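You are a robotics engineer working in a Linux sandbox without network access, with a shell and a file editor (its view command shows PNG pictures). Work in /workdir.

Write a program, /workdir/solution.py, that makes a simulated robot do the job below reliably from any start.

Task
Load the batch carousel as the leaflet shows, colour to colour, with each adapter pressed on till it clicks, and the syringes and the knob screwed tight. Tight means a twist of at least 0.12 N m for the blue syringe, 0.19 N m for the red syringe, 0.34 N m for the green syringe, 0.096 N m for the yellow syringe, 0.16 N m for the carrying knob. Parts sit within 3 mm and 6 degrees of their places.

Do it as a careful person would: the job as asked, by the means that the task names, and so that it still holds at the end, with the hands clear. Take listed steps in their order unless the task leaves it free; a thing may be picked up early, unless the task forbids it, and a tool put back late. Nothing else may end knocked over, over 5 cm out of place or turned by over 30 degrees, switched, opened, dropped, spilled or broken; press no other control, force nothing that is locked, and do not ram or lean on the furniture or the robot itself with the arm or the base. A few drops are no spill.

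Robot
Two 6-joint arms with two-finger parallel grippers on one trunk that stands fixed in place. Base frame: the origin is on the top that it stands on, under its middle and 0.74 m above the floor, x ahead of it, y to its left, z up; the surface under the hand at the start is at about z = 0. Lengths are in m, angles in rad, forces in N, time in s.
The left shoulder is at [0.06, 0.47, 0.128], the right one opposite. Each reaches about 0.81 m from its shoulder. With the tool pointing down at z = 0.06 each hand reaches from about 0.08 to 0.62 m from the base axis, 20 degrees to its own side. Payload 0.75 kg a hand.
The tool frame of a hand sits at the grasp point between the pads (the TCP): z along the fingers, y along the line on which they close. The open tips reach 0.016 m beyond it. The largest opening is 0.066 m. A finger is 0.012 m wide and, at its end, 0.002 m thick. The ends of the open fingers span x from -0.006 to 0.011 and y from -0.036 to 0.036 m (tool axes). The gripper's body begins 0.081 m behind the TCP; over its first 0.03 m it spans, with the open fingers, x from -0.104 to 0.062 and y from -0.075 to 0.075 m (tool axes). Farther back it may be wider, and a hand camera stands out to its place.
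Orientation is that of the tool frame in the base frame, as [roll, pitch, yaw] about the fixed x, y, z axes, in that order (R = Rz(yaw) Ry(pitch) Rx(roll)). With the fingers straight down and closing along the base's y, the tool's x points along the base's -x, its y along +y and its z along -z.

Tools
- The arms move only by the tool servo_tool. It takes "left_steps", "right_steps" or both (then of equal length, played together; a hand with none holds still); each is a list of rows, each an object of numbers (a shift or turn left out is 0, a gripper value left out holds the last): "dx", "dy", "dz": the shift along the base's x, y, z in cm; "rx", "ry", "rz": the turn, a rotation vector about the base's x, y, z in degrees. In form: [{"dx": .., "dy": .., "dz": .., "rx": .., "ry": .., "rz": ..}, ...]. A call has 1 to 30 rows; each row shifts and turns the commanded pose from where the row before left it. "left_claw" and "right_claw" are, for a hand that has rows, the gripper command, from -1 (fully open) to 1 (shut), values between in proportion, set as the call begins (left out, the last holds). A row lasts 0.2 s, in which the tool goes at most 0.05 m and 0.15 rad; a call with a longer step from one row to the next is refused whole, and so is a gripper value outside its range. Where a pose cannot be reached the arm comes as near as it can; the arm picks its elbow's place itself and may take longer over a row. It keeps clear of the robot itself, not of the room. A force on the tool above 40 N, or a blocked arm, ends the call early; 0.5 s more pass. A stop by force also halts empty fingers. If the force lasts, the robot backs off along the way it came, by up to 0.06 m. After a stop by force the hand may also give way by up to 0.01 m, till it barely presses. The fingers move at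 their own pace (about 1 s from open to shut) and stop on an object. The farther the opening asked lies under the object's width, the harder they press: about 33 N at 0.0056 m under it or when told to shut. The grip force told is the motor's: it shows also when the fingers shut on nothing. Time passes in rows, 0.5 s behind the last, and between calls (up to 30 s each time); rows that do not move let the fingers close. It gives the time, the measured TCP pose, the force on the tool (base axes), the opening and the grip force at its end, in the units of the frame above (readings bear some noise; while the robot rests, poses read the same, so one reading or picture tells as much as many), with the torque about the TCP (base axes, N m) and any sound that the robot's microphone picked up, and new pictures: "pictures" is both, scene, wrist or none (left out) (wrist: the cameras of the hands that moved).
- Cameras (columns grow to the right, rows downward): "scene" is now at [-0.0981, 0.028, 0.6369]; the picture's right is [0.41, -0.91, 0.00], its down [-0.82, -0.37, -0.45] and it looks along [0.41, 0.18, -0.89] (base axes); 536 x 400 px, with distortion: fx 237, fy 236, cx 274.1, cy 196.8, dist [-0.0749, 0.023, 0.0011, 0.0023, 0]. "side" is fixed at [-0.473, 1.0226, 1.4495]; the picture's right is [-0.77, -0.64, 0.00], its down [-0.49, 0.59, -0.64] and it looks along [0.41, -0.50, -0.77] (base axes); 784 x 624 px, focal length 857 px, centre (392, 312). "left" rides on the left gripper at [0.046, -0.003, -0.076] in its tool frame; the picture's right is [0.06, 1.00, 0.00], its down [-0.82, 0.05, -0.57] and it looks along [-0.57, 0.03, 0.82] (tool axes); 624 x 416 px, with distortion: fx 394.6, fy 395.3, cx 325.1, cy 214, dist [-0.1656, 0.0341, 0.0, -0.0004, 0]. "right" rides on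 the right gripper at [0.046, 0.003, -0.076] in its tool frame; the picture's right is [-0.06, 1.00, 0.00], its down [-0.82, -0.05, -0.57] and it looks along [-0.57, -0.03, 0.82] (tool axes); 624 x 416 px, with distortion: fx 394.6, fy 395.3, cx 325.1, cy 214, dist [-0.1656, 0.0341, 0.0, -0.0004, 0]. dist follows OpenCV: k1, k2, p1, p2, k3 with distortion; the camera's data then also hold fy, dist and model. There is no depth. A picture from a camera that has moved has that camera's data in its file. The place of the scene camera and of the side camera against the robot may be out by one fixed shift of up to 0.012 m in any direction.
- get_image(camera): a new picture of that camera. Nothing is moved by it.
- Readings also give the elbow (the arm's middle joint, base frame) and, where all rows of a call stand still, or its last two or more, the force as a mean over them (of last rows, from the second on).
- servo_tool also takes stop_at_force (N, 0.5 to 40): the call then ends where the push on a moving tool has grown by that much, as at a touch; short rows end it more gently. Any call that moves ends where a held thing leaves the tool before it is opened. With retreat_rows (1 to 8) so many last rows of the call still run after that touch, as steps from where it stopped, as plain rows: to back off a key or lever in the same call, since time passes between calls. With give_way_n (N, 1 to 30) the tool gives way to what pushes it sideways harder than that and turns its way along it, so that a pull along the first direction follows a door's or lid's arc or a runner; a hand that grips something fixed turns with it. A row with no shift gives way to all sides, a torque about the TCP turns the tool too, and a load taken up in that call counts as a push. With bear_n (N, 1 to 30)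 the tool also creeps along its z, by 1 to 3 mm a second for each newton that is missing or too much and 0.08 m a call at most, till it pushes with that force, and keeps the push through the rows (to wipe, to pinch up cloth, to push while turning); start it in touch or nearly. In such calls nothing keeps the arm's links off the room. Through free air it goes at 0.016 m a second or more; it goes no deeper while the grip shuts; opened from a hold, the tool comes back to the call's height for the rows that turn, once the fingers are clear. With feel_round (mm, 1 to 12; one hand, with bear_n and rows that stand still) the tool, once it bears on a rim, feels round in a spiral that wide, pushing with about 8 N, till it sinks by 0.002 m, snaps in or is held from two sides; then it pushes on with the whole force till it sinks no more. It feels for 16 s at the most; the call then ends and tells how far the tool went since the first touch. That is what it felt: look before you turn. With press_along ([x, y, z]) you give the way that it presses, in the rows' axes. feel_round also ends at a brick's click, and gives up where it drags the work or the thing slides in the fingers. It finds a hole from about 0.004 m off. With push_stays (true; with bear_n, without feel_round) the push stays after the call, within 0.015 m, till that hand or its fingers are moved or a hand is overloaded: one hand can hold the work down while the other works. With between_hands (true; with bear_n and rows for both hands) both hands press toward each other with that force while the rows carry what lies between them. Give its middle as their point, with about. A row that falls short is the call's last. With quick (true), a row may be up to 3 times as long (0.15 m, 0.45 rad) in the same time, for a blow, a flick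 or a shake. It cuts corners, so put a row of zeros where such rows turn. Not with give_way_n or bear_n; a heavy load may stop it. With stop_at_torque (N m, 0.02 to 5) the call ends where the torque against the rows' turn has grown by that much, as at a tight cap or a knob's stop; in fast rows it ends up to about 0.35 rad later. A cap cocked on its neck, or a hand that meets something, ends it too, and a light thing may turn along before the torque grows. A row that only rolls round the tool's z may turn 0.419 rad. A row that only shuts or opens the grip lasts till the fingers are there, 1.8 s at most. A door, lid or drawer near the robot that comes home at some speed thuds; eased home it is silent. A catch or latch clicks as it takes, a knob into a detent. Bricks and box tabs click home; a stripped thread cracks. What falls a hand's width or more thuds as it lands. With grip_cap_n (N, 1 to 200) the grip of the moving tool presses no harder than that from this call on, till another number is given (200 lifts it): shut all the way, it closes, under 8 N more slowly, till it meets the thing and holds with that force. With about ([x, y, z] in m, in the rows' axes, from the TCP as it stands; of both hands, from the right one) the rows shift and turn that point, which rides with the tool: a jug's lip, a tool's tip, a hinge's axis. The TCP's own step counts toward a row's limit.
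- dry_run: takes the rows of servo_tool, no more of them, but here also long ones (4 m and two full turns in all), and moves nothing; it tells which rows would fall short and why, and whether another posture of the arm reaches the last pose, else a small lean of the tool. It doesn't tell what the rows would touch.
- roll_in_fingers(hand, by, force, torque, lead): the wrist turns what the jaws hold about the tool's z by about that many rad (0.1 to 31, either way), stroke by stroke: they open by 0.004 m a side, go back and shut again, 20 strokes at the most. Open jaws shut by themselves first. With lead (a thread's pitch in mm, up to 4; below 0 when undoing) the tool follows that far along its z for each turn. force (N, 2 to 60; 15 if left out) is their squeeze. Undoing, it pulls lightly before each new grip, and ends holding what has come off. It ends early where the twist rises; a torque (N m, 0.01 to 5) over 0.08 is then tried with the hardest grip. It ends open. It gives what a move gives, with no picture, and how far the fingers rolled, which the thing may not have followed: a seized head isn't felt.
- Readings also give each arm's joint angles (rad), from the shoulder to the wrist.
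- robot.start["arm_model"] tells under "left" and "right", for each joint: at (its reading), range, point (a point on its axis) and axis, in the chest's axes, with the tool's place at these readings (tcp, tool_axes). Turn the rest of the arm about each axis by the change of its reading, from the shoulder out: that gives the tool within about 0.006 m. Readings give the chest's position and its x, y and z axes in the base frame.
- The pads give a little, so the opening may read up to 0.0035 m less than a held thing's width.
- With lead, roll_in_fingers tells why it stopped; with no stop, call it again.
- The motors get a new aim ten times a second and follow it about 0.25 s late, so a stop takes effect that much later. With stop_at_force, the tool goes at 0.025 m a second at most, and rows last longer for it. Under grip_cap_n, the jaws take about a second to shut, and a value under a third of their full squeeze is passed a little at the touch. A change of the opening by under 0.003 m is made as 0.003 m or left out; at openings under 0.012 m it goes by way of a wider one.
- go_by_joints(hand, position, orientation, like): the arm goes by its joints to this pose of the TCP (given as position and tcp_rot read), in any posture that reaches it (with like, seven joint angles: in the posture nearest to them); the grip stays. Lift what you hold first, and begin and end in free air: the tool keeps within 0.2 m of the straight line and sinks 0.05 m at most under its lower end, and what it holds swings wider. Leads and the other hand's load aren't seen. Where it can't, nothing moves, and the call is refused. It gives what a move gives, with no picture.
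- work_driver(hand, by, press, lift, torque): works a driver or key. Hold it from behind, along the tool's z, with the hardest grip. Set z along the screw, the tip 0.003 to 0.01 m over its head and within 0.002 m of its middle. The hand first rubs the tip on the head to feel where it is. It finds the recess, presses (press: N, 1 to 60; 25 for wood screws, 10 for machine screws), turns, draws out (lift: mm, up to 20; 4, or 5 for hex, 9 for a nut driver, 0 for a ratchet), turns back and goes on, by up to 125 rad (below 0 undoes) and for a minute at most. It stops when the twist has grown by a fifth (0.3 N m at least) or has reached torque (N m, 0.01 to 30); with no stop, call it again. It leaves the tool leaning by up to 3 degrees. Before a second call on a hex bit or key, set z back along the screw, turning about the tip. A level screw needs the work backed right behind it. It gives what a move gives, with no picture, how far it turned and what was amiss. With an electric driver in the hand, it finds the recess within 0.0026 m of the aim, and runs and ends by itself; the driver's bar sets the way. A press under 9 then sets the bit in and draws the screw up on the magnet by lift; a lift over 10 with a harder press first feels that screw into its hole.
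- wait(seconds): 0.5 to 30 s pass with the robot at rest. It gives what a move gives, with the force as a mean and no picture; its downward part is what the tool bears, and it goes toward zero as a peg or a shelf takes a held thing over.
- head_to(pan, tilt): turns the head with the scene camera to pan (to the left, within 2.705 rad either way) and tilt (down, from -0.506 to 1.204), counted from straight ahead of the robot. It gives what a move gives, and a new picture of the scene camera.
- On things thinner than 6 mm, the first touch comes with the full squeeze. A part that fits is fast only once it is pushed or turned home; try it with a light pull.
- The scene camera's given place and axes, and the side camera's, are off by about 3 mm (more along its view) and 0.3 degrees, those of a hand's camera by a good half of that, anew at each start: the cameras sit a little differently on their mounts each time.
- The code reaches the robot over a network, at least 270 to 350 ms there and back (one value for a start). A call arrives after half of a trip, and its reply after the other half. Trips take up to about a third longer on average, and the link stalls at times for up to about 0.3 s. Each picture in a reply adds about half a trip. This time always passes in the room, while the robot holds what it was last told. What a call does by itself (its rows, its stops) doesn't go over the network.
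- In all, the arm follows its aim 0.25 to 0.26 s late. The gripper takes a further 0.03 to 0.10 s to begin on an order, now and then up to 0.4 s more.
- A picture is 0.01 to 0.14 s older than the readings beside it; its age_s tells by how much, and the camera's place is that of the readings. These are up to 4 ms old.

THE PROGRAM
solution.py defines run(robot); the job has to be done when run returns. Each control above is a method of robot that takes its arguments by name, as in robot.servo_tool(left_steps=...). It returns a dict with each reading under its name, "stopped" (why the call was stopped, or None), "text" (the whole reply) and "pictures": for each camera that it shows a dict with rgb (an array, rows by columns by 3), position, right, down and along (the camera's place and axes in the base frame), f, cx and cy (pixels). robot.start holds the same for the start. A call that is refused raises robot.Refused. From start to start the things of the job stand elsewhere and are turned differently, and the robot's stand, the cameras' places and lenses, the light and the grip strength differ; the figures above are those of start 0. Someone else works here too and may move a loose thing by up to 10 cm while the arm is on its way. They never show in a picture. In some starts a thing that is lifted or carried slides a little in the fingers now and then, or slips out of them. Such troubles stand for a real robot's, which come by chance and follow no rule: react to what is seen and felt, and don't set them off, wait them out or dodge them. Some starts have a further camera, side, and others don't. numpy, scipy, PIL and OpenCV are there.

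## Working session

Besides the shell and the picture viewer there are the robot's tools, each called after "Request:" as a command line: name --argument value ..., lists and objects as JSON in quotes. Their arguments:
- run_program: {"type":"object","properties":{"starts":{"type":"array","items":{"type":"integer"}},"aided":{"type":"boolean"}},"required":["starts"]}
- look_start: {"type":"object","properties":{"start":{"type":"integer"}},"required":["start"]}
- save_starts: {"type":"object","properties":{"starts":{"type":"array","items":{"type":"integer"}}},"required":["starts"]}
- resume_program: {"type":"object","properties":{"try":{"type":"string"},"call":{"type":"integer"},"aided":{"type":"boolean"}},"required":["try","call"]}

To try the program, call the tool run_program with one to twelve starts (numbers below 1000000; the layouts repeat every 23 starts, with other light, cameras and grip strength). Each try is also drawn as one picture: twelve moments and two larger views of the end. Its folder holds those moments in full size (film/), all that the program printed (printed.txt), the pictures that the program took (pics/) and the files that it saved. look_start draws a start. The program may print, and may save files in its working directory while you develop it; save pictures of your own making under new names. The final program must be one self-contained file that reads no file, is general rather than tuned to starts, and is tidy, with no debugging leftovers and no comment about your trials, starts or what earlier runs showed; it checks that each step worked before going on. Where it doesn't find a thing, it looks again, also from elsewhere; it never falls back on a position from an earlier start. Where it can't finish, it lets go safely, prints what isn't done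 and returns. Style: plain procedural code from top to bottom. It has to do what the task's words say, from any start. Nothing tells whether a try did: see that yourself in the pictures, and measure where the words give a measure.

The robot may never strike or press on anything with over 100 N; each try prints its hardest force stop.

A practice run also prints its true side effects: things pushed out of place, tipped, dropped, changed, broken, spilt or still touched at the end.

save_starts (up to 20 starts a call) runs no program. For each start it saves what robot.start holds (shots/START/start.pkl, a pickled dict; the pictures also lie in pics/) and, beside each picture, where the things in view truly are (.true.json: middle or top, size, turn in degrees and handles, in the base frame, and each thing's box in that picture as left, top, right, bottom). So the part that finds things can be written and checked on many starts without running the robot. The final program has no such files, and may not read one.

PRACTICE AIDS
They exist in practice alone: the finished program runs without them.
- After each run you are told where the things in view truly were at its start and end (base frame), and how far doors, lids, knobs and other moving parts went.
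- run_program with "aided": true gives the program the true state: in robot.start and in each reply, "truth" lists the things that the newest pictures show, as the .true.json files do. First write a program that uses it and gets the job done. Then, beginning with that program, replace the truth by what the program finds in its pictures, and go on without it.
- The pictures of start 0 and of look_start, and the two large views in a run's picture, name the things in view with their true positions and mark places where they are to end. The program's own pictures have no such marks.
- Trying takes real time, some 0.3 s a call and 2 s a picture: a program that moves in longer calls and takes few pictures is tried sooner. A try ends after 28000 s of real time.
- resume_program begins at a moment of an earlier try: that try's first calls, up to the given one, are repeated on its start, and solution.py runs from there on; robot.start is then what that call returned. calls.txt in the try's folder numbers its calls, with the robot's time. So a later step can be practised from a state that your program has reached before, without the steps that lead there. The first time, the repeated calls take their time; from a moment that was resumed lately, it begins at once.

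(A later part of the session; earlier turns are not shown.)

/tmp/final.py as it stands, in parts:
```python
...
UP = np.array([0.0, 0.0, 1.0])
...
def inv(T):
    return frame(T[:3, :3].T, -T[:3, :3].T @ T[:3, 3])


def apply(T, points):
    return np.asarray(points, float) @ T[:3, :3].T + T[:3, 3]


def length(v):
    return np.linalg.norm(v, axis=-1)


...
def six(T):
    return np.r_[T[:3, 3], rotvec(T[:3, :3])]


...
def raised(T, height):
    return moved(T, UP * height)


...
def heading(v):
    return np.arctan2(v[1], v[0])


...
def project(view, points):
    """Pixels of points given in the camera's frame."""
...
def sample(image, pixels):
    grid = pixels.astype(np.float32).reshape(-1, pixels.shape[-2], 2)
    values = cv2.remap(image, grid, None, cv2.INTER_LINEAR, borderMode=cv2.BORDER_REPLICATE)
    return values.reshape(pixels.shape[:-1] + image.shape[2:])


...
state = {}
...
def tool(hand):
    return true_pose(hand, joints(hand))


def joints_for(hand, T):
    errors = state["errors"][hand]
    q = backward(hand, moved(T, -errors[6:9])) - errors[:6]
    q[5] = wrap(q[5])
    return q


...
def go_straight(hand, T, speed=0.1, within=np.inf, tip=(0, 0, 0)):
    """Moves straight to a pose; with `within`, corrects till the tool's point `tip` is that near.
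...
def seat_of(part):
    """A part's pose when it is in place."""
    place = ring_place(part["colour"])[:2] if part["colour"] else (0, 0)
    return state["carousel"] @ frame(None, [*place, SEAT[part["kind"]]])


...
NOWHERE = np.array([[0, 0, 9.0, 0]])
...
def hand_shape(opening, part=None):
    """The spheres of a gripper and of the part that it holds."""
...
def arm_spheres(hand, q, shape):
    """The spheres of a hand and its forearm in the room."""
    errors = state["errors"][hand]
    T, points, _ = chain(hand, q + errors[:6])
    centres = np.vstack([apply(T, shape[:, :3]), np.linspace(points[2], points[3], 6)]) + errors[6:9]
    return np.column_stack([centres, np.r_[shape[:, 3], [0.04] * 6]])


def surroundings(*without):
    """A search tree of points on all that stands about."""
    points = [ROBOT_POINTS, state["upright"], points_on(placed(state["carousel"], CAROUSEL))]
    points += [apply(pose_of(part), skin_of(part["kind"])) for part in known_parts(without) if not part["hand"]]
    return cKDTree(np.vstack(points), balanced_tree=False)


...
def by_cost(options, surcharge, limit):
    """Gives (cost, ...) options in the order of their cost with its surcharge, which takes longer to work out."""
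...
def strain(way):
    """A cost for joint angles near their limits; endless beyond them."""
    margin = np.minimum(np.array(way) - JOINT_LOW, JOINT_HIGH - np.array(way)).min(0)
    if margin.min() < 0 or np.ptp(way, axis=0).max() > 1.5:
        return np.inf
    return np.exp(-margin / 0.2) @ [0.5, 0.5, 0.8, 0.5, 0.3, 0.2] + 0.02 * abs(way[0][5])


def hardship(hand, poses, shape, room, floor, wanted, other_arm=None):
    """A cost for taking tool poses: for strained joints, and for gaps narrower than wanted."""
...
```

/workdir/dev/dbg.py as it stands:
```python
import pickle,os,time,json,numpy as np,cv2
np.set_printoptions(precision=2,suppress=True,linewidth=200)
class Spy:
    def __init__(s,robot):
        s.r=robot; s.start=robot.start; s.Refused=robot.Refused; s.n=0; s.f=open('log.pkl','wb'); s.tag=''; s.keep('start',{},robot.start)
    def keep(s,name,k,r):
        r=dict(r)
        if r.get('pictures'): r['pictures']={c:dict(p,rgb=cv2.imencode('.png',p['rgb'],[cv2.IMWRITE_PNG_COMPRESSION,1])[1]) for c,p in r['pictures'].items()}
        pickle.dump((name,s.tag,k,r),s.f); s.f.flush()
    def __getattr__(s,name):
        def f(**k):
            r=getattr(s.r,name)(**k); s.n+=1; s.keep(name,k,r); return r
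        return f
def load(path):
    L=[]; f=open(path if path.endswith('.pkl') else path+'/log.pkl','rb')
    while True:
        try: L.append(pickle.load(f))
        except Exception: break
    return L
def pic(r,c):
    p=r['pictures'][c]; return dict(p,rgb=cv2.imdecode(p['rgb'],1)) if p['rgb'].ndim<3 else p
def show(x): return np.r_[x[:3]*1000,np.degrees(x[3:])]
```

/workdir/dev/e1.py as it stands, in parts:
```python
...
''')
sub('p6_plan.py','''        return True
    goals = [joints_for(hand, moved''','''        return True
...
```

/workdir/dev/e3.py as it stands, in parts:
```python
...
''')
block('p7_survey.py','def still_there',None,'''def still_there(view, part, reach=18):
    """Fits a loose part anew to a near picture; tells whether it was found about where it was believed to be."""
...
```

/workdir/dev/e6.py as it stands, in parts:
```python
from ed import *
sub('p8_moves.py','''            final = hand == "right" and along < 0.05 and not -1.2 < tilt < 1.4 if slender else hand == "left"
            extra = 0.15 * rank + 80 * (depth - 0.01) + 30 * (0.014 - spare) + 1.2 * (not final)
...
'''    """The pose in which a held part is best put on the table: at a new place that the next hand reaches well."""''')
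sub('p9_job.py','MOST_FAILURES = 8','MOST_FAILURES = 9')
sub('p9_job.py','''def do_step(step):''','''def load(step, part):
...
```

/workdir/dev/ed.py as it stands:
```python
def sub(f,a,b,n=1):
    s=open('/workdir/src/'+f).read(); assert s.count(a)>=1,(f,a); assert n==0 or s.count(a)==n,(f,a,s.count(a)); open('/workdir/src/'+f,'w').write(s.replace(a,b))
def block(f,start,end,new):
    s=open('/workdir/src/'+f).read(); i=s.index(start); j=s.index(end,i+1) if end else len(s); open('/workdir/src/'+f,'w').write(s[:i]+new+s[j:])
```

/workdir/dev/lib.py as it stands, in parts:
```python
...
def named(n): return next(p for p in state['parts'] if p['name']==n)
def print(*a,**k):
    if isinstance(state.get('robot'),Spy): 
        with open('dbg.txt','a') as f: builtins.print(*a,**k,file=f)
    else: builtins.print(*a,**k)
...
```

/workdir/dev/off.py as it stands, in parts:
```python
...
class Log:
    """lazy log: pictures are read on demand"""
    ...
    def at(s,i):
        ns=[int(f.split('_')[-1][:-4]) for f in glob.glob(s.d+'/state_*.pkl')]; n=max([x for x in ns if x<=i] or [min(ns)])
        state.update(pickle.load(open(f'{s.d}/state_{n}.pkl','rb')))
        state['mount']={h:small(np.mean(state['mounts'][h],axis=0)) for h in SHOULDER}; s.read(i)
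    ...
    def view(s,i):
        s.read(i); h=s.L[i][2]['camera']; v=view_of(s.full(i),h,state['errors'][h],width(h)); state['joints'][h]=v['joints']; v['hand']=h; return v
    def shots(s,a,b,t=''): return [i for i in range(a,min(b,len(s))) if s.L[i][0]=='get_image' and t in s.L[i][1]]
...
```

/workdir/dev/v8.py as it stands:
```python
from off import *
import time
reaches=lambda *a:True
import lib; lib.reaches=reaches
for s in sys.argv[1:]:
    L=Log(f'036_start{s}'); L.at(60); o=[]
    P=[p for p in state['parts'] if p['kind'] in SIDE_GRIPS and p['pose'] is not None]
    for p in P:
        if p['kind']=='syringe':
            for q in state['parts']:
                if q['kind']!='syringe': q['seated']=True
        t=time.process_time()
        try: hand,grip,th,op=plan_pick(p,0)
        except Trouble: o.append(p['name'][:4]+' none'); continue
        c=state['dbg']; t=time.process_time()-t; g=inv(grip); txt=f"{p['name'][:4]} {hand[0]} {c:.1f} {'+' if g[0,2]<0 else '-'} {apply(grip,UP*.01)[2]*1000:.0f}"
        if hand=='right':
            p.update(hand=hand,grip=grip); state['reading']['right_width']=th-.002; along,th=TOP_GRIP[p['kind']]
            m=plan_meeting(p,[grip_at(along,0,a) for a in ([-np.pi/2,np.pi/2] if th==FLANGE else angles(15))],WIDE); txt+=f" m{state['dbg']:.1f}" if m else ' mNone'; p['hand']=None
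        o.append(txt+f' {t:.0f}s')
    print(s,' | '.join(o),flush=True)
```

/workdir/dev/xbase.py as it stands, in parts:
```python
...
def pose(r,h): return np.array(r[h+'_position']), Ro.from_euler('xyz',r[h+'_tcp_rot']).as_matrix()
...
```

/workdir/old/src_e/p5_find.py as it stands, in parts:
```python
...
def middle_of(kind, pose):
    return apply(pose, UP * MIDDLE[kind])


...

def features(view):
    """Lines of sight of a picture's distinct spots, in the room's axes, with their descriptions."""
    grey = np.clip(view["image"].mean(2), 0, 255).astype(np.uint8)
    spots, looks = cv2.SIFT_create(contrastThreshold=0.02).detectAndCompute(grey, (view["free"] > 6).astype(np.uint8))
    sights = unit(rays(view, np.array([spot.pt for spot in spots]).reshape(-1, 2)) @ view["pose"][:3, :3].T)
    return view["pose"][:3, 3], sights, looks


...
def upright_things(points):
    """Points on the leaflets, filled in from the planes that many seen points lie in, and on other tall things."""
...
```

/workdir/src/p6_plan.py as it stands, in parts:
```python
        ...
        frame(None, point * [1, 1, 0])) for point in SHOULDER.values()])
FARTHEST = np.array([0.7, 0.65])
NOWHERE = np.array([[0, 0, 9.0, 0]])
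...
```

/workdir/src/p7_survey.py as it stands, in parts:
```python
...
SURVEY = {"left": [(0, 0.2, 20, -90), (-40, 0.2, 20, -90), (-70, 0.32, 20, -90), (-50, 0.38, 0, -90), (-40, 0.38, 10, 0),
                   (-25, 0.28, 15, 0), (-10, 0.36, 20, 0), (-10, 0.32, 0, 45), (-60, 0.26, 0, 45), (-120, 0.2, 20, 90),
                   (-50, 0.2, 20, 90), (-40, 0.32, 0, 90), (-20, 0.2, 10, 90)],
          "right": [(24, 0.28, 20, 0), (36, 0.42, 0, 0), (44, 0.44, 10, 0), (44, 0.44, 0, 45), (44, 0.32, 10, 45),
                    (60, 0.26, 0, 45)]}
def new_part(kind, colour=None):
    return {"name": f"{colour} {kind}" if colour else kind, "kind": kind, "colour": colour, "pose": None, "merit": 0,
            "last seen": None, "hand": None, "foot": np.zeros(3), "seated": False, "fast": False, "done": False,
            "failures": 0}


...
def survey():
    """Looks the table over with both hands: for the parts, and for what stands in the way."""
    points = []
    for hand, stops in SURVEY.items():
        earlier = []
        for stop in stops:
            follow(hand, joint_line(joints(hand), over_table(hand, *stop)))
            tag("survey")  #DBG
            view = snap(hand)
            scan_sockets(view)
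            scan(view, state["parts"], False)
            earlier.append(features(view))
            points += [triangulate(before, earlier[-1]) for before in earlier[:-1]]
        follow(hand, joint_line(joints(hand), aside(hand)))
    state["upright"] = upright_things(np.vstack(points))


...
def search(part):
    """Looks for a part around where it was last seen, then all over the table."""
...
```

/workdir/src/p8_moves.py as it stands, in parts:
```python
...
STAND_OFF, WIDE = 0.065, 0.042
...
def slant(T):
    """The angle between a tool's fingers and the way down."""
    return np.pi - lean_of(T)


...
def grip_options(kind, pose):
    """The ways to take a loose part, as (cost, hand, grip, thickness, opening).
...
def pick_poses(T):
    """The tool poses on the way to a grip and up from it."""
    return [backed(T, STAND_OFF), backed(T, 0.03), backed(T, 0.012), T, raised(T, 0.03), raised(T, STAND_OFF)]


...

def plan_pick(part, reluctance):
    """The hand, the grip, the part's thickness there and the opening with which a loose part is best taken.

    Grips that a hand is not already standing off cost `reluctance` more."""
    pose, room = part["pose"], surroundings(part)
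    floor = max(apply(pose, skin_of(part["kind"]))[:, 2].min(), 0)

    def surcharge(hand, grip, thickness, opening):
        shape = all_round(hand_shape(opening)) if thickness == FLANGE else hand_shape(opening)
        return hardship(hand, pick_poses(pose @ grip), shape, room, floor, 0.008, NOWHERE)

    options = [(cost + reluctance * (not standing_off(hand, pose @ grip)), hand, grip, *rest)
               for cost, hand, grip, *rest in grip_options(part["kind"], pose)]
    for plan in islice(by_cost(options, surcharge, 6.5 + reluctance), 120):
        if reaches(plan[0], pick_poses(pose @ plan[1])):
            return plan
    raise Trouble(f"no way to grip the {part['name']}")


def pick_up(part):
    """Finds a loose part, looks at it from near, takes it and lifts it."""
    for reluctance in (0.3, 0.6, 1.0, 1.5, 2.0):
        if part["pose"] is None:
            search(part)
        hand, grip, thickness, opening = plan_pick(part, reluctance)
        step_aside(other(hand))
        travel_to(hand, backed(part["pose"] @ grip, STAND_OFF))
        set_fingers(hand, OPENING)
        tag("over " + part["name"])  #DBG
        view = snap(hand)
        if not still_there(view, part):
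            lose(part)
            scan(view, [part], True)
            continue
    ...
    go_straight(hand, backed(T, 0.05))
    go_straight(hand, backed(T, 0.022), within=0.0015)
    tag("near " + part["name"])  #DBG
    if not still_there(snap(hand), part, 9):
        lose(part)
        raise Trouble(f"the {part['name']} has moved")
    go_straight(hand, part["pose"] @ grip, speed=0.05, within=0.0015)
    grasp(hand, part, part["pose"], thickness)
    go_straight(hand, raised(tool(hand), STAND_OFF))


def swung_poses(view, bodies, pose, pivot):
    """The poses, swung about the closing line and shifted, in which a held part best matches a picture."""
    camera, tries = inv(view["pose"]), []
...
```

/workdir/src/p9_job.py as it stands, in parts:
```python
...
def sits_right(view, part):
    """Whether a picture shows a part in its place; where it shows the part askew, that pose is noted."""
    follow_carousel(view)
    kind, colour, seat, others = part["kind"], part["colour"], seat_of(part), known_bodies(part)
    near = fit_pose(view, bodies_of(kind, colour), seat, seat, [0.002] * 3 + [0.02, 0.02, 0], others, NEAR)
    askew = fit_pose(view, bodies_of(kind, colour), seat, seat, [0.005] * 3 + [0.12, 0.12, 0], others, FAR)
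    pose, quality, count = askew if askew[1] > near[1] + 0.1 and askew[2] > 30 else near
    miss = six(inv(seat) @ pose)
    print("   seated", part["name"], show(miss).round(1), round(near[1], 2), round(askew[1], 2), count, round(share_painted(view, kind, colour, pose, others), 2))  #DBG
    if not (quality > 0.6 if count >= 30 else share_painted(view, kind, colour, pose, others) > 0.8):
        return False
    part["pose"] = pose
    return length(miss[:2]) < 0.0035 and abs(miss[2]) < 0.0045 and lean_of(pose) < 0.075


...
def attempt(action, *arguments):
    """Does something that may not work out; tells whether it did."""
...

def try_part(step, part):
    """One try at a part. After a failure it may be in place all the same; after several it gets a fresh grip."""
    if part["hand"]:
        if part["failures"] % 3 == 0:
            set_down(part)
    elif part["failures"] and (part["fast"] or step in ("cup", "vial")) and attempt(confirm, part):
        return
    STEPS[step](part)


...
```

View /workdir/v/a.png

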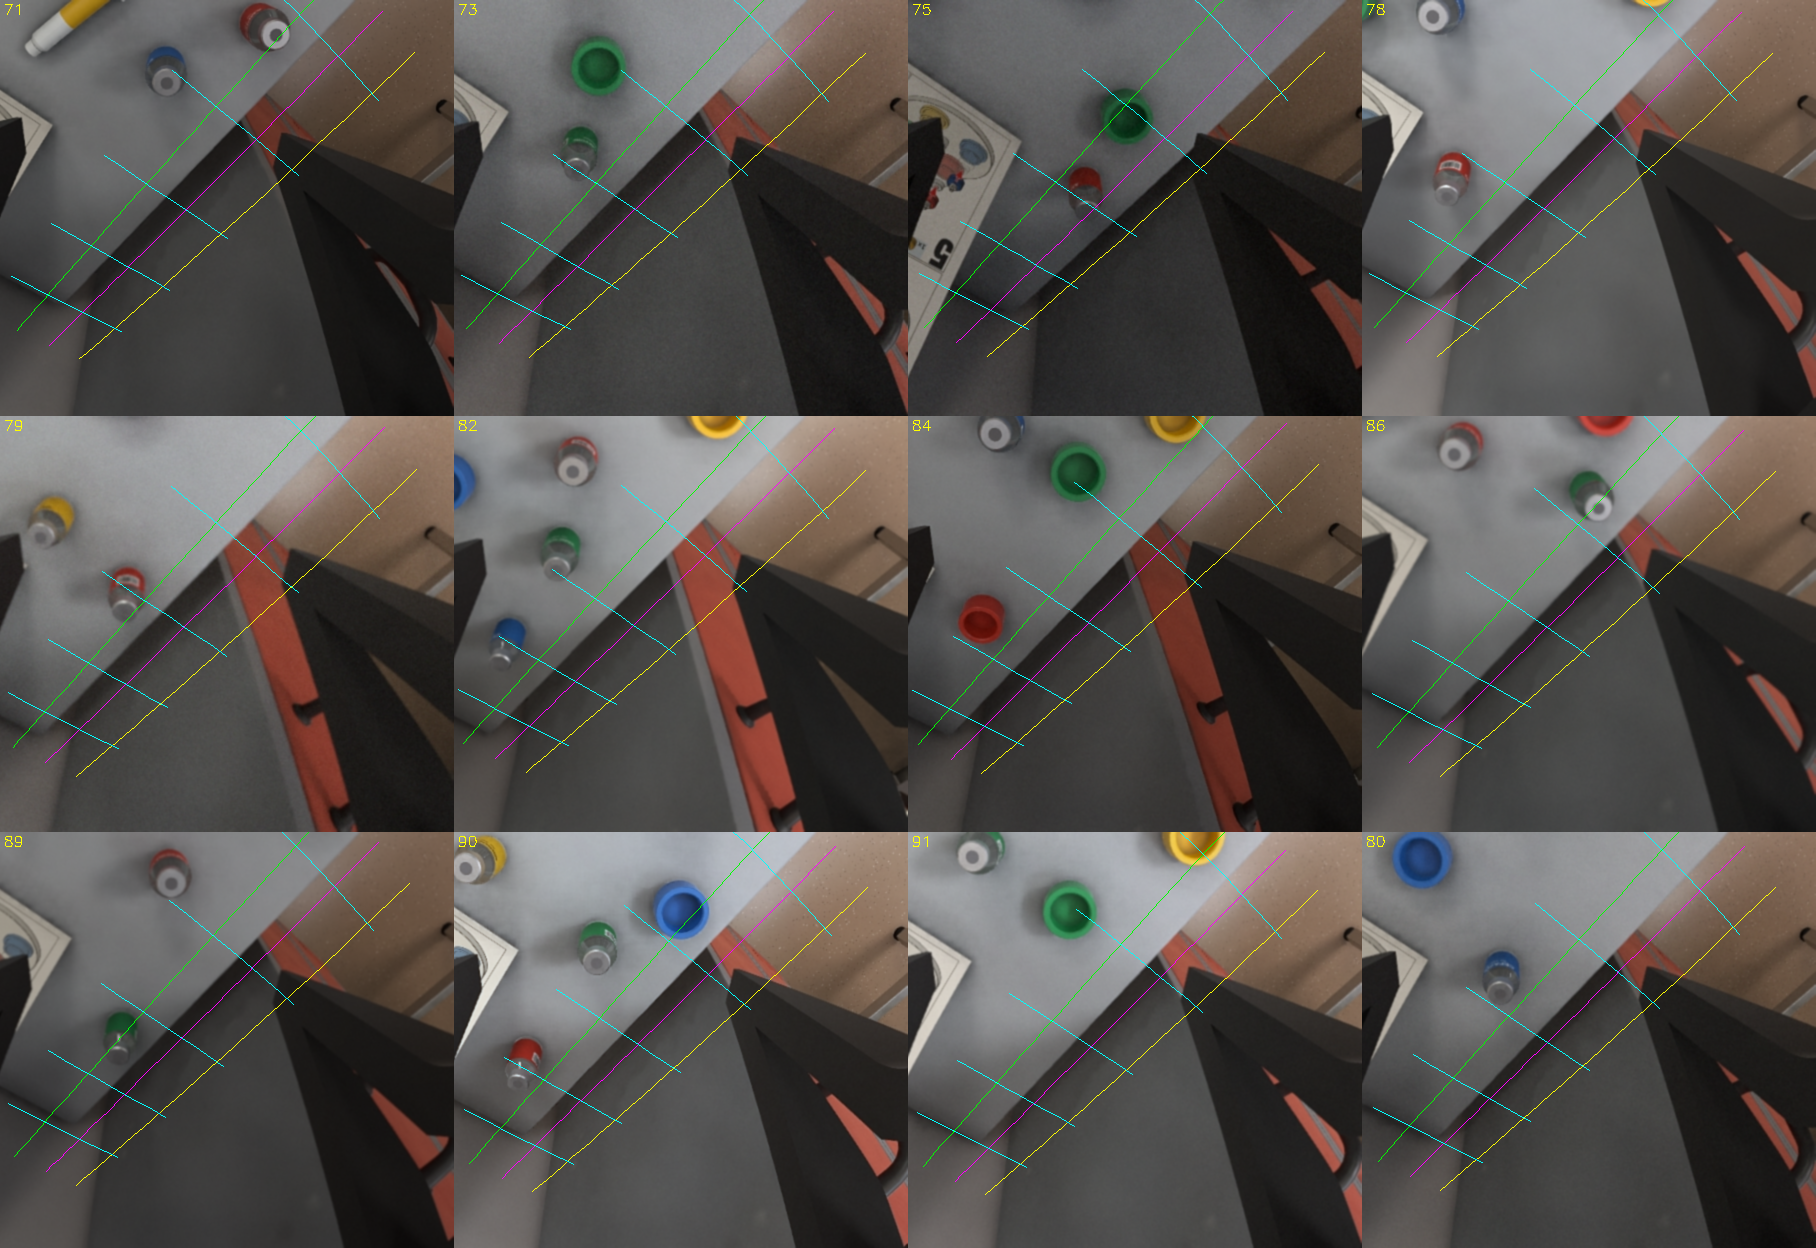

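```bash
cd /workdir/dev; python3 - <<'E'
from ed import *
sub('p5_find.py','''def features(view):''','''def table_edge(view):
    """How clearly a picture shows the table's left edge, where the top ends in darkness, and two points on it."""
    lines = np.array([[(0.3, y - slope, 0), (0.62, y + slope, 0)]
                      for y, slope in product(np.arange(0.46, 0.68, 0.002), np.arange(-0.02, 0.021, 0.002))])
    points = np.linspace(lines[:, 0], lines[:, 1], 32, axis=1)
    inner, outer = (project(view, apply(inv(view["pose"]), points + [0, side, 0])) for side in (-0.003, 0.003))
    drop = np.log((sample(view["image"], inner)[..., 2] + 5) / (sample(view["image"], outer)[..., 2] + 5))
    clear = (np.clip(drop, 0, 0.3) / 0.3 * (sample(view["free"], outer) > 3)).mean(1)
    return clear.max(), lines[clear > 0.97 * clear.max()].mean(0)


def features(view):''')
E
cat > v13.py <<'E'
from off import *
import time
for d in sorted(glob.glob('/workdir/runs/03[67]_start*')):
    L=Log(d); L.at(70); o=[]; t=time.process_time()
    for i in L.shots(15,66,'survey'):
        c,l=table_edge(L.view(i)); o.append((round(c,2),len(o),*(l[:,1]*1000).round()))
    o.sort(reverse=True); print(d[-11:],[tuple(float(x) for x in a) for a in o[:3]],round(time.process_time()-t,1),flush=True)
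E
python3 v13.py; cat /tmp/replay37.txt
```

```text
036_start46 [(1.0, 10.0, 535.0, 542.0), (0.9700000286102295, 5.0, 531.0, 545.0), (0.9399999976158142, 11.0, 535.0, 541.0)] 1.3
036_start47 [(0.9700000286102295, 10.0, 576.0, 575.0), (0.8999999761581421, 11.0, 578.0, 576.0), (0.8799999952316284, 7.0, 578.0, 577.0)] 1.3
036_start49 [(0.9700000286102295, 7.0, 571.0, 571.0), (0.9100000262260437, 10.0, 576.0, 576.0), (0.8199999928474426, 11.0, 577.0, 573.0)] 1.3
036_start51 [(1.0, 10.0, 526.0, 527.0), (0.9399999976158142, 17.0, 534.0, 530.0), (0.9399999976158142, 5.0, 524.0, 528.0)] 1.4
036_start53 [(0.9399999976158142, 11.0, 582.0, 585.0), (0.9300000071525574, 10.0, 584.0, 585.0), (0.8600000143051147, 7.0, 584.0, 584.0)] 1.5
036_start54 [(1.0, 10.0, 576.0, 573.0), (0.9100000262260437, 7.0, 577.0, 575.0), (0.8100000023841858, 11.0, 581.0, 575.0)] 1.3
036_start57 [(1.0, 10.0, 534.0, 539.0), (1.0, 7.0, 531.0, 537.0), (0.9700000286102295, 11.0, 530.0, 537.0)] 1.3
036_start58 [(1.0, 10.0, 530.0, 529.0), (0.9700000286102295, 11.0, 528.0, 529.0), (0.9599999785423279, 7.0, 529.0, 531.0)] 1.3
036_start60 [(0.9800000190734863, 10.0, 520.0, 512.0), (0.9100000262260437, 11.0, 518.0, 514.0), (0.9100000262260437, 7.0, 520.0, 513.0)] 1.4
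036_start62 [(1.0, 11.0, 537.0, 545.0), (1.0, 10.0, 537.0, 545.0), (0.9900000095367432, 7.0, 536.0, 545.0)] 1.5
036_start64 [(1.0, 10.0, 526.0, 525.0), (0.9800000190734863, 7.0, 527.0, 527.0), (0.9700000286102295, 11.0, 527.0, 527.0)] 1.3
036_start65 [(1.0, 10.0, 523.0, 520.0), (0.9700000286102295, 11.0, 524.0, 521.0), (0.9300000071525574, 7.0, 522.0, 519.0)] 1.5
037_start71 [(0.9800000190734863, 7.0, 525.0, 523.0), (0.949999988079071, 10.0, 524.0, 522.0), (0.9100000262260437, 5.0, 522.0, 526.0)] 1.4
037_start73 [(1.0, 10.0, 524.0, 519.0), (0.9399999976158142, 11.0, 526.0, 520.0), (0.9399999976158142, 5.0, 521.0, 524.0)] 1.4
037_start75 [(0.949999988079071, 10.0, 576.0, 573.0), (0.8799999952316284, 7.0, 577.0, 575.0), (0.8600000143051147, 11.0, 576.0, 575.0)] 1.4
037_start78 [(1.0, 10.0, 528.0, 529.0), (0.9800000190734863, 7.0, 527.0, 527.0), (0.9399999976158142, 11.0, 528.0, 527.0)] 1.4
037_start79 [(0.949999988079071, 10.0, 523.0, 519.0), (0.9399999976158142, 11.0, 522.0, 519.0), (0.9300000071525574, 7.0, 522.0, 518.0)] 1.5
037_start80 [(1.0, 10.0, 534.0, 539.0), (0.9700000286102295, 11.0, 528.0, 538.0), (0.949999988079071, 7.0, 531.0, 535.0)] 1.6
037_start82 [(1.0, 10.0, 523.0, 521.0), (0.9599999785423279, 11.0, 524.0, 520.0), (0.9399999976158142, 5.0, 520.0, 521.0)] 1.5
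037_start84 [(1.0, 10.0, 525.0, 523.0), (0.9700000286102295, 11.0, 526.0, 525.0), (0.9300000071525574, 7.0, 526.0, 525.0)] 1.5
037_start86 [(0.9599999785423279, 10.0, 533.0, 537.0), (0.949999988079071, 7.0, 531.0, 535.0), (0.9399999976158142, 11.0, 532.0, 535.0)] 1.5
037_start89 [(0.9800000190734863, 7.0, 531.0, 531.0), (0.9700000286102295, 5.0, 527.0, 535.0), (0.9300000071525574, 10.0, 530.0, 530.0)] 1.3
037_start90 [(1.0, 10.0, 529.0, 530.0), (0.9599999785423279, 7.0, 528.0, 529.0), (0.9399999976158142, 11.0, 528.0, 529.0)] 1.3
037_start91 [(1.0, 10.0, 532.0, 536.0), (0.9700000286102295, 11.0, 530.0, 535.0), (0.9399999976158142, 7.0, 530.0, 533.0)] 1.4/workdir/src/p5_find.py:114: RuntimeWarning: Mean of empty slice.
  return clear.max(), lines[clear > 0.97 * clear.max()].mean(0)
numpy/_core/_methods.py:136: RuntimeWarning: invalid value encountered in divide
  ret = um.true_divide(
```

```bash
cd /workdir/dev; python3 - <<'E'
from ed import *
sub('p5_find.py','lines[clear > 0.97 * clear.max()]','lines[clear >= 0.97 * clear.max()]')
sub('p5_find.py','''def features(view):''','''def cabinet_beyond(edge):
    """Points on the cabinet that stands just beyond the far half of the table's left edge."""
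    near, far = edge + [0, 0.02, 0]
    corner = near + 0.2 * (far - near)
    foot = np.vstack([np.linspace(corner, corner + [0, 0.2, 0], 20), np.linspace(corner, corner + far - near, 32)])
    return np.vstack([foot + UP * height for height in np.arange(0, 0.5, 0.01)])


def features(view):''')
sub('p7_survey.py','''    points = []
    for hand, stops in SURVEY.items():
        earlier = []''','''    points, borders = [], []
    for hand, stops in SURVEY.items():
        earlier = []''')
sub('p7_survey.py','''            earlier.append(features(view))
''','''            borders.append(table_edge(view))
            earlier.append(features(view))
''')
sub('p7_survey.py','''    state["upright"] = upright_things(np.vstack(points))
''','''    edge = max(borders, key=lambda border: border[0])[1]
    state["upright"] = np.vstack([upright_things(np.vstack(points)), cabinet_beyond(edge)])
''')
sub('p6_plan.py','FARTHEST = np.array([0.7, 0.65])','FARTHEST = np.array([0.68, 0.65])')
E
cat > v14.py <<'E'
from off import *
import lib,time
lib.reaches=lambda *a:True
for d in sorted(glob.glob('/workdir/runs/03[67]_start*')):
    L=Log(d); L.at(70); o=[]
    e=max((table_edge(L.view(i)) for i in L.shots(15,66,'survey')[7:12]),key=lambda b:b[0])[1]; L.at(60)
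    up=state['upright']; state['upright']=np.vstack([up,cabinet_beyond(e)])
    for p in state['parts']:
        p.setdefault('tried',[])
    for k in ('knob','cup','vial','adapter','syringe'):
        P=[p for p in state['parts'] if p['kind']==k]
        for p in P:
            if p['pose'] is None: continue
            m=middle_of(k,p['pose'])
            if (m[0]>0.28 and m[1]>e[0,1]-0.13) or m[0]>0.55:
                try: hand,grip,th,op=plan_pick(p,0)
                except Trouble: o.append(p['name']+' none'); continue
                T=p['pose']@grip
                o.append(f"{p['name'][0]}{k[0]} ({m[0]*1000:.0f},{(m[1]-e[0,1])*1000:.0f}) {state['dbg']:.1f} t{np.degrees(slant(T)):.0f}")
        for p in P: p['seated']=True
    print(d[-2:],' | '.join(o),flush=True)
E
python3 v14.py; cat /tmp/replay37.txt
```

```text
46 gc (362,-100) 0.0 t0 | rc (287,-94) 0.1 t0 | yv (425,-69) 0.0 t0
47 kk (605,-591) 1.3 t36 | rc (357,-74) 0.0 t0 | bv (494,-61) 0.0 t0
49 gc (584,-50) 0.2 t0 | bc (390,-36) 0.5 t15 | yv (472,-113) 0.0 t0 | gv (348,-107) 0.0 t0
51 yc (306,-80) 0.1 t0 | gc (426,-46) 0.5 t15
53 yc (385,-82) 0.0 t0 | rc (292,-35) 0.1 t0 | gv (492,-100) 0.0 t0 | ga (580,-608) 2.5 t30
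54 rv (394,-64) 0.0 t0 | bv (456,-112) 0.0 t0
57 kk (575,-609) 2.8 t28 | bv (461,-72) 0.0 t0
58 gc (291,-91) 0.1 t0 | rv (492,-66) 0.0 t0 | bv (419,-88) 0.0 t0
60 kk (572,-594) 2.1 t31 | yv (468,-65) 0.0 t0 | bv (368,-51) 0.1 t0
62 gv (373,-128) 0.0 t0 | rv (472,-62) 0.0 t0
64 kk (636,-613) 1.3 t36 | gv (378,-59) 0.0 t0 | rv (484,-63) 0.0 t0 | gs (554,-725) 0.2 t0
65 gc (340,-47) 0.1 t0 | rc (521,-47) 0.5 t15 | rv (430,-91) 0.0 t0 | ba (577,-637) 2.4 t30
71 rv (326,-48) 0.1 t0 | bv (399,-84) 0.0 t0
73 gc (405,-94) 0.0 t0 | gv (472,-64) 0.0 t0 | ba (577,-630) 2.4 t30
75 gc (405,-74) 0.0 t0 | rv (479,-58) 0.0 t0
78 yc (286,-58) 0.1 t0 | rv (513,-77) 0.7 t0
79 rv (491,-50) 0.4 t0 | gs (597,-640) 2.8 t30
80 kk (573,-610) 2.8 t28 | bv (461,-72) 0.0 t0
82 yc (307,-60) 0.1 t0 | gv (471,-82) 0.0 t0 | rv (402,-115) 0.0 t0 | bv (580,-69) 0.1 t0 | ra (564,-671) 2.1 t15
84 yc (309,-54) 0.1 t0 | gc (389,-81) 0.0 t0 | rc (554,-66) 0.1 t0 | bs (551,-718) 0.1 t0
86 rc (317,-86) 0.1 t0 | gv (372,-50) 0.1 t0 | ba (595,-624) 2.4 t30
89 gv (523,-40) 0.9 t30 | rv (379,-99) 0.0 t0
90 bc (372,-45) 0.5 t15 | gv (435,-80) 0.0 t0 | rv (573,-66) 2.2 t30 | bv (303,-104) 0.1 t0
91 yc (296,-52) 0.1 t0 | gc (401,-90) 0.0 t0
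```

```bash
cd /workdir/dev; cat > v15.py <<'E'
from off import *
import lib,time
lib.reaches=lambda *a:True
for d,n in (('037_start90','red vial'),('037_start89','green vial'),('037_start78','red vial')):
    L=Log(d); L.at(70)
    e=max((table_edge(L.view(i)) for i in L.shots(15,66,'survey')[7:12]),key=lambda b:b[0])[1]; L.at(60)
    up=state['upright']; cab=cabinet_beyond(e); state['upright']=np.vstack([up,cab])
    for p in state['parts']:
        if p['kind'] in('knob','cup'): p['seated']=True
    p=named(n); room=surroundings(p); pose=p['pose']; rows=[]
    for cost,hand,grip,th,op in grip_options('vial',pose):
        if hand!='left' or cost>1.3: continue
        way=[joints_for(hand,T) for T in pick_poses(pose@grip)]; st=strain(way)
        if st>3: continue
        S=np.vstack([arm_spheres(hand,q,hand_shape(op)) for q in way]); c=S[:,:3]
        g=[(cKDTree(x).query(c)[0]-S[:,3]).min()*1000 for x in (up,cab)]+[((0.68-c[:,0])-S[:,3]).min()*1000]
        T=pose@grip; rows.append((cost+hardship(hand,pick_poses(T),hand_shape(op),room,0,0.008,NOWHERE),cost,st,np.degrees(slant(T)),np.degrees(heading(-T[:3,0])),np.degrees(heading(T[:3,2])),*g))
    rows.sort(); print(d,(pose[:3,3]*1000).round(),(e*1000).round()[:,1]); np.set_printoptions(suppress=True,linewidth=200); print(np.array(rows[:6]).round(1))
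E
python3 v15.py; grep -n "red vial" -A8 ../runs/037_start90/dbg.txt | head -60; cat /tmp/replay37.txt
```

```text
037_start90 [573. 464.  -0.] [529. 530.]
[[   2.2    1.3    0.1   30.     0.    -0.     2.3    7.2   65.4]
 [   2.5    1.     0.1   30.     0.    -0.     0.3    7.2   63.9]
 [   2.9    0.8    0.1   30.     0.    -0.    -1.1    7.2   63.9]
 [   3.2    1.1    0.1   30.     0.    -0.    -1.2    7.2   65.4]
 [   3.9    0.2    0.1    0.   135.  -149.5   -4.2   -3.    33.8]
 [   4.1    0.4    0.1    0.   135.  -149.5   -4.2   -3.    33.8]]
037_start89 [523. 491.  -0.] [531. 531.]
[[   0.9    0.8    0.1   30.    30.    30.    10.9    9.4  115.4]
 [   1.     0.8    0.1   30.  -150.    30.    10.9    9.4  136.2]
 [   1.2    1.     0.1   30.    30.    30.    11.8    9.4  115.4]
 [   1.2    1.1    0.1   30.    30.    30.    10.8   10.1  116.7]
 [   1.2    1.     0.1   30.  -150.    30.    11.8    9.4  137.9]
 [   1.2    1.1    0.1   30.  -150.    30.    10.8   10.1  137.4]]
037_start78 [513. 450.   0.] [528. 529.]
[[   0.7    0.     0.1    0.   -90.  -129.9    2.7   30.2   87.7]
 [   0.9    0.2    0.1    0.   -90.  -129.9    2.7   30.2   87.7]
 [   0.9    0.2    0.1    0.   -90.  -129.9    2.7   30.2   87.7]
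 [   1.1    0.6    0.2   15.   165.   -15.     4.4    5.8  126.9]
 [   1.2    0.4    0.1    0.   -90.  -129.9    2.7   30.2   87.7]
 [   1.2    0.7    0.2   15.   165.   -15.     4.     5.2  127.6]]
121:red vial 358 919
122-   detour left 4 0.44 [39. 38.]
123-the left arm was stopped: stopped in row 5 (left hand): the force on the tool passed its limit at 40 N (the readings are from after the stop); the commanded pose is now the measured one
124-blue vial 362 931
125-   see blue vial [0. 0. 0.] 20.0 0.0 0.0 73
126-   carousel [ 1.1 -1.1 -1.3] [0.77] 87
127-   seated blue vial [ 0.  0.  0.  0. -0. -0.] 0.0 0.0 0 0.0
128-   carousel [ 1.1 -1.  -1.5] [0.76] 74
129-   seated blue vial [ 0.  0.  0.  0. -0. -0.] 0.0 0.0 0 0.0
--
145:red vial 394 997
146-   carousel [0.6 0.1 0. ] [0.89] 244
147:   seated red vial [  5.8  -0.2 -22.    0.2  -8.2  -0. ] 0.26 0.79 78 0.0
148-   carousel [ 0.4 -0.5 -0.1] [0.94] 317
149:   seated red vial [ -6.5 -15.6  -0.6 -15.2   3.6   0. ] 0.11 0.38 89 0.15
150-   carousel [-0.6  0.1  0.1] [1.0] 205
151:   seated red vial [ 0.5 -0.2 -0.3  0.1  0.2 -0. ] 0.13 0.14 60 0.0
152:the red vial is not seen in its place
153-   detour left 3 0.12 [151.  32.]
154:   see red vial [-0.5  0.9  2.9] 23.7 7.0 0.37 119
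155-   carousel [0.2 0.3 0. ] [0.92] 254
156:   seated red vial [  5.2   0.3 -26.    1.2  -7.4   0. ] 0.18 0.8 95 0.0
157:   found red vial [283. 239.  17.] 8.0 0
158:   see red vial [-3.7 -3.8  0.7] 17.5 7.0 0.29 77
159-   carousel [-0.3 -0.   0.1] [0.77] 309
160:   seated red vial [  4.5   4.  -23.2   6.9  -5.4   0. ] 0.2 0.76 79 0.0
161:   found red vial [285. 240.  20.] 9.0 0
162:   see red vial [-0.5 -0.7 -0.5] 19.1 8.0 0.37 89
163-   carousel [ 0.   0.1 -0.1] [0.88] 294
164:   seated red vial [  1.8   2.7 -27.    4.4  -2.1   0. ] 0.17 0.8 97 0.0
165:   found red vial [284. 241.  16.] 5.0 0
166:   see red vial [-1.9 -1.9  0.8] 16.7 5.0 0.37 90
167-   carousel [ 0.  -0.1 -0. ] [0.87] 291
168:   seated red vial [  2.1   2.7 -26.4   4.8  -2.7  -0. ] 0.18 0.79 92 0.0
169:   found red vial [284. 241.  17.] 5.0 0
170:   see red vial [-1.8 -1.8  0.6] 17.1 5.0 0.38 93
171:the red vial could not be approached
172:red vial 445 1141
173-   carousel [-0.1 -0.1 -0. ] [0.83] 306
174:   seated red vial [ -3.2   3.  -17.5   5.4   4.5  -0. ] 0.23 0.63 76 0.0
175-   carousel [ 0.5 -0.5 -0.1] [0.94] 317
176:   seated red vial [ -7.7 -14.9  -0.7 -14.5   5.6   0. ] 0.09 0.41 90 0.15
177-   carousel [-0.5 -0.   0. ] [0.98] 202
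178:   seated red vial [ 12.5  -9.   -4.3  -6.4 -11.9   0. ] 0.12 0.47 89 0.05
179:the red vial is not seen in its place
180-   detour left 3 0.12 [151.  37.]
181:   see red vial [0.2 0.5 0.1] 25.4 8.0 0.34 120
182-   detour left 3 0.1 [ 38. 162.]
183-   carousel [0.1 0.4 0.1] [0.9] 240
184:   seated red vial [ -2.6  -5.2 -26.1  -7.3   4.6  -0. ] 0.18 0.79 91 0.0
185:   found red vial [280. 243.  17.] 9.0 0
186:   see red vial [-1.  -0.  -4.1] 12.5 8.0 0.49 85
187-   carousel [ 0.  0. -0.] [0.87] 246
188:   seated red vial [  4.    0.5 -25.9   1.9  -5.3   0. ] 0.16 0.77 82 0.0
189:   found red vial [283. 240.  17.] 6.0 0
190:   see red vial [ 0.5 -0.   4.4] 21.4 4.0 0.34 103
191-   carousel [-0.2  0.   0. ] [0.82] 302
192:   seated red vial [  4.7   0.6 -25.9   1.6  -6.5  -0. ] 0.2 0.8 96 0.0
193:   found red vial [283. 240.  17.] 7.0 0
194:   see red vial [-2.7 -4.9  0.2] 17.2 6.0 0.35 78
/workdir/runs/037_start71 220 off 0
```

```bash
cd /workdir/dev; python3 - <<'E'
from ed import *
sub('p7_survey.py','''"last seen": None, "hand": None, "foot": np.zeros(3), "seated": False, "fast": False, "done": False,
            "failures": 0}''','''"last seen": None, "hand": None, "foot": np.zeros(3), "seated": False, "fast": False, "done": False,
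            "failures": 0, "tried": []}''')
sub('p8_moves.py','''def plan_pick(part, reluctance):
    """The hand, the grip, the part's thickness there and the opening with which a loose part is best taken.

    Grips that a hand is not already standing off cost `reluctance` more."""''','''def plan_pick(part, reluctance, failed):
    """The hand, the grip, the part's thickness there and the opening with which a loose part is best taken.

    Grips that a hand is not already standing off cost `reluctance` more, and so do those like the failed ones."""''')
sub('p8_moves.py','''        return hardship(hand, pick_poses(pose @ grip), shape, room, floor, 0.008, NOWHERE)
''','''        alike = sum(length(six(inv(T) @ pose @ grip)[3:]) < 1 for T in failed)
        return hardship(hand, pick_poses(pose @ grip), shape, room, floor, 0.008, NOWHERE) + 0.6 * alike
''')
sub('p8_moves.py','by_cost(options, surcharge, 6.5 + reluctance)','by_cost(options, surcharge, 6.5 + reluctance + 0.6 * len(failed))')
sub('p8_moves.py','''    for reluctance in (0.3, 0.6, 1.0, 1.5, 2.0):
        if part["pose"] is None:
            search(part)
        hand, grip, thickness, opening = plan_pick(part, reluctance)
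''','''    failed = part["tried"]
    for reluctance in (0.3, 0.6, 1.0, 1.5, 2.0):
        if part["pose"] is None:
            search(part)
        hand, grip, thickness, opening = plan_pick(part, reluctance, failed)
        part["tried"] = failed + [part["pose"] @ grip]
''')
sub('p8_moves.py','opening = plan_pick(part, reluctance)\n','opening = plan_pick(part, reluctance, failed)\n')
sub('p8_moves.py','''    go_straight(hand, raised(tool(hand), STAND_OFF))


def swung''','''    go_straight(hand, raised(tool(hand), STAND_OFF))
    part["tried"] = []


def swung''')
sub('p9_job.py','''    pose, quality, count = askew if askew[1] > near[1] + 0.1 and askew[2] > 30 else near
''','''    possible = askew[2] > 30 and askew[0][2, 3] > seat[2, 3] - 0.0045
    pose, quality, count = askew if possible and askew[1] > near[1] + 0.1 else near
''')
sub('p9_job.py','''def try_part(step, part):''','''def last_near_its_seat(part):
    place = part["last seen"] if part["pose"] is None else middle_of(part["kind"], part["pose"])
    return place is not None and length((place - seat_of(part)[:3, 3])[:2]) < 0.04


def try_part(step, part):''')
sub('p9_job.py','''elif part["failures"] and (part["fast"] or step in ("cup", "vial")) and attempt(confirm, part):''','''elif (part["fast"] or step in ("cup", "vial")) and last_near_its_seat(part) and attempt(confirm, part):''')
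E
sed -i 's/plan_pick(p,0)/plan_pick(p,0,[])/' v8.py v14.py; cat /tmp/replay37.txt; grep -n "yellow syringe" -A200 ../runs/037_start71/dbg.txt | head -90 | cut -c1-150
```

```text
/workdir/runs/037_start71 220 off 0
238:yellow syringe 604 1428
239-   detour left 3 0.11 [47. 32.]
240:   see yellow syringe [ 0.5 -0.8  2. ] 10.8 90.0 0.82 245
241-   pick left cost 1.77 slant 15.0 open 31 607
242:   see yellow syringe [-0.3  0.2 -0.3] 10.5 90.0 0.81 320
243-   held [ 0.1  0.3 -0.3  0.   0.2  0.2] 0.59 0.59 306 width 0.0152 618
244-   set down [250. -12.   9.] 90.0 0.6
245-   detour left 3 0.3 [34. 40.]
246:   see yellow syringe [-14.1  -1.3   3.6] 13.1 87.0 0.75 266
247-   pick right cost 0.64 slant 15.0 open 31 629
248:   see yellow syringe [1.2 0.4 1.9] 14.9 86.0 0.8 330
249-   held [ 0.  -1.6  0.4  0.  -0.2  0.3] 0.65 0.65 322 width 0.0152 639
250-   meet [225. -80. 237.] [75. 58.] 0.26 639
251-   held [-0.  -0.  -0.1  0.  -0.1  0. ] 0.67 0.68 234 width 0.0152 643
252-   air [-0.3  1.9 -3.3  0.  -0.1  0. ] 0.59 149
253-   air [-0.1  0.1  0.6 -0.1 -0.2 -0. ] 0.58 214
254-   held [-3.2  3.7 -1.1 -0.2 -5.4 -0. ] 0.05 0.24 160 width 0.0152 655
255-   held [-1.1  4.1 -3.1 -0.1 -5.6 -0. ] 0.11 0.34 119 width 0.0152 657
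256-   carousel [-0.2 -0.4 -0.1] [0.97] 192
257-   host [ 0.5 -0.9 -0.8] 1.0 44
258-   entered [-0.5  0.   1.5] [1.8, -1.1, -0.2] (0, 0)
259-   lowered [ 0.9 -1.6  1.2] 0.6 [4.4, -4.7, 8.8] snap 661
260-   threaded [ 1.4 -1.4  4.1] [-4.6, 6.2, 2.2] 663
261-   lifted 0.04 0.96
262:the yellow syringe's thread did not catch
263:yellow syringe 669 1596
264-   held [ 1.5  0.6 -9.2  0.1 -2.5  0. ] 0.07 0.34 113 width 0.0148 670
265-   held [-1.3  3.6 -3.1 -0.1 -6.  -0. ] 0.1 0.33 126 width 0.0148 673
266-   carousel [0.2 0.2 0. ] [0.92] 206
267-   host [-0.5  0.6  0.5] 1.0 50
268-   entered [ 0.6 -0.5  1.3] [3.0, -2.1, 2.5] (0, 0)
269-   lowered [ 1.2 -1.   1.4] 0.9 [3.4, -3.3, 9.0] snap 676
270-   threaded [ 1.9 -0.6  3.5] [-3.2, 3.3, 5.4] 678
271-   lifted 0.01 0.93
272:the yellow syringe's thread did not catch
273:yellow syringe 682 1636
274-   held [ 1.9  0.5 -9.2  0.1 -2.4  0. ] 0.11 0.36 110 width 0.0148 683
275-   held [-1.7  3.7 -3.4 -0.1 -5.7 -0. ] 0.08 0.33 123 width 0.0148 686
276-   carousel [-0.1  0.3 -0.1] [0.91] 206
277-   host [-0.1  0.3  0.3] 1.0 50
278-   errs [2.2 3.8 1.1 1.1 1.5 1.  0.8]
279-   entered [-0.8  0.5  2.9] [-1.7, 1.7, 0.1] (0, 0)
280-   lowered [ 0.4 -0.5  1.2] 0.5 [0.5, 1.1, 1.9] snap 695
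281-   threaded [ 1.4 -1.1  4. ] [-4.4, 6.3, 0.7] 697
282-   lifted 0.02 0.97
283:the yellow syringe's thread did not catch
284:yellow syringe 702 1696
285-   set down [129. -11.   8.] 0.0 0.42
286:   see yellow syringe [7.1 9.1 0. ] 72.0 0.0 0.0 133
287:   found yellow syringe [150.  28.  10.] 90.0 0.66
288:   see yellow syringe [-0.7 -0.8 -0.9] 9.0 89.0 0.8 258
289-   pick right cost 0.2 slant 1.0 open 31 720
290:   see yellow syringe [-0.7 -0.5  1.3] 10.2 90.0 0.8 331
291-   held [-0.4 -1.4  0.1  0.  -0.2 -0.2] 0.73 0.73 324 width 0.0156 729
292-   meet [322. -31. 165.] [79. 56.] 0.27 729
293-   held [-0.5 -0.2 -0.1 -0.  -0.2  0.1] 0.62 0.62 315 width 0.0156 732
294-   air [ 2.  -2.2 -3.8 -0.1 -0.5 -0. ] 0.59 169
295-   air [-0.   0.2  0.   0.  -0.1  0. ] 0.51 219
296-   held [-0.2 -0.7  1.3 -0.7  0.1  0. ] 0.73 0.73 168 width 0.0156 746
297-   held [ 1.   0.2  0.1 -0.1  0.1  0. ] 0.79 0.79 131 width 0.0156 748
298-   carousel [-0.4 -0.2  0.1] [0.97] 191
299-   host [0.2 0.1 0.1] 1.0 58
300-   errs [1.6 1.1 1.1 1.6 1.3 0.3]
301-   entered [ 1.3 -1.1  5.2] [-0.3, -0.5, 3.5] (0, 0)
302-   lowered [ 1.4 -1.   5.1] 0.7 [1.7, -0.6, 9.1] snap 756
303-   threaded [-0.9 -0.1  3.2] [-1.9, 2.2, 4.5] 758
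304-   lifted 0.97 0.33
305-   meet [268.  37. 237.] [76. 50.] 0.26 761
306-   held [-0.2 -0.4  0.5 -0.   0.3 -0. ] 0.89 0.89 281 width 0.0156 766
307-   air [ 2.5  0.8 -0.3  0.  -0.9 -0.2] 0.68 403
308-   air [ 0.4 -0.1 -0.7 -0.  -0.4 -0. ] 0.72 489
309-   bottomed 0 -64.0 774
310-   twists [0.0, 0.21, 0.34] 0.0156 0.0247 snap 780
311-   held [-0.2 -0.1  0.3  0.1 -0.  -0. ] 0.82 0.83 289 width 0.0156 783
312-   meet [256.  -3. 145.] [70. 56.] 0.21 783
313-   held [ 0.1 -0.3  0.4 -0.1  0.   0. ] 0.89 0.89 272 width 0.0156 788
314-   foot [-0.3  0.7 -1.8 -0.2 -0.2  0. ] -0.3 0.99 103
315-   foot [-0.6  0.5 -1.9 -0.2 -0.2  0. ] -0.1 0.91 106
316-   foot [-0.1 -0.5 -2.  -0.1 -0.4 -0. ] -0.7 0.97 110
317-   foot [ 0.1 -1.2 -1.8 -0.  -0.5  0. ] -1.2 0.98 102
318-   foot at [  0.6   0.1 -68.9]
319-   detour left 3 0.12 [206.  29.]
320-   held [ 0.2  0.3 -0.2 -0.2 -0.1  0. ] 0.87 0.88 243 width 0.0156 801
321-   carousel [0.1 0.  0.3] [0.91] 181
322-   host [ 0.  0. -0.] 0.0 0
323-   entered [ 0.   0.3 13.3] [-1.0, 2.1, -2.4] (0, 0)
324-   lowered [-0.1 -1.7  2.5] 0.7 [-3.0, 2.8, 3.9] snap 807
325-   held [ 0.4  0.7 -0.3  0.2 -0.4 -0. ] 0.82 0.83 213 width 0.0156 808
326-   lowered [-0.7 -0.   2.7] 0.3 [1.8, -1.2, 6.0] snap 809
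327-   carousel [ 0.2  0.3 -0.2] [0.92] 256
```

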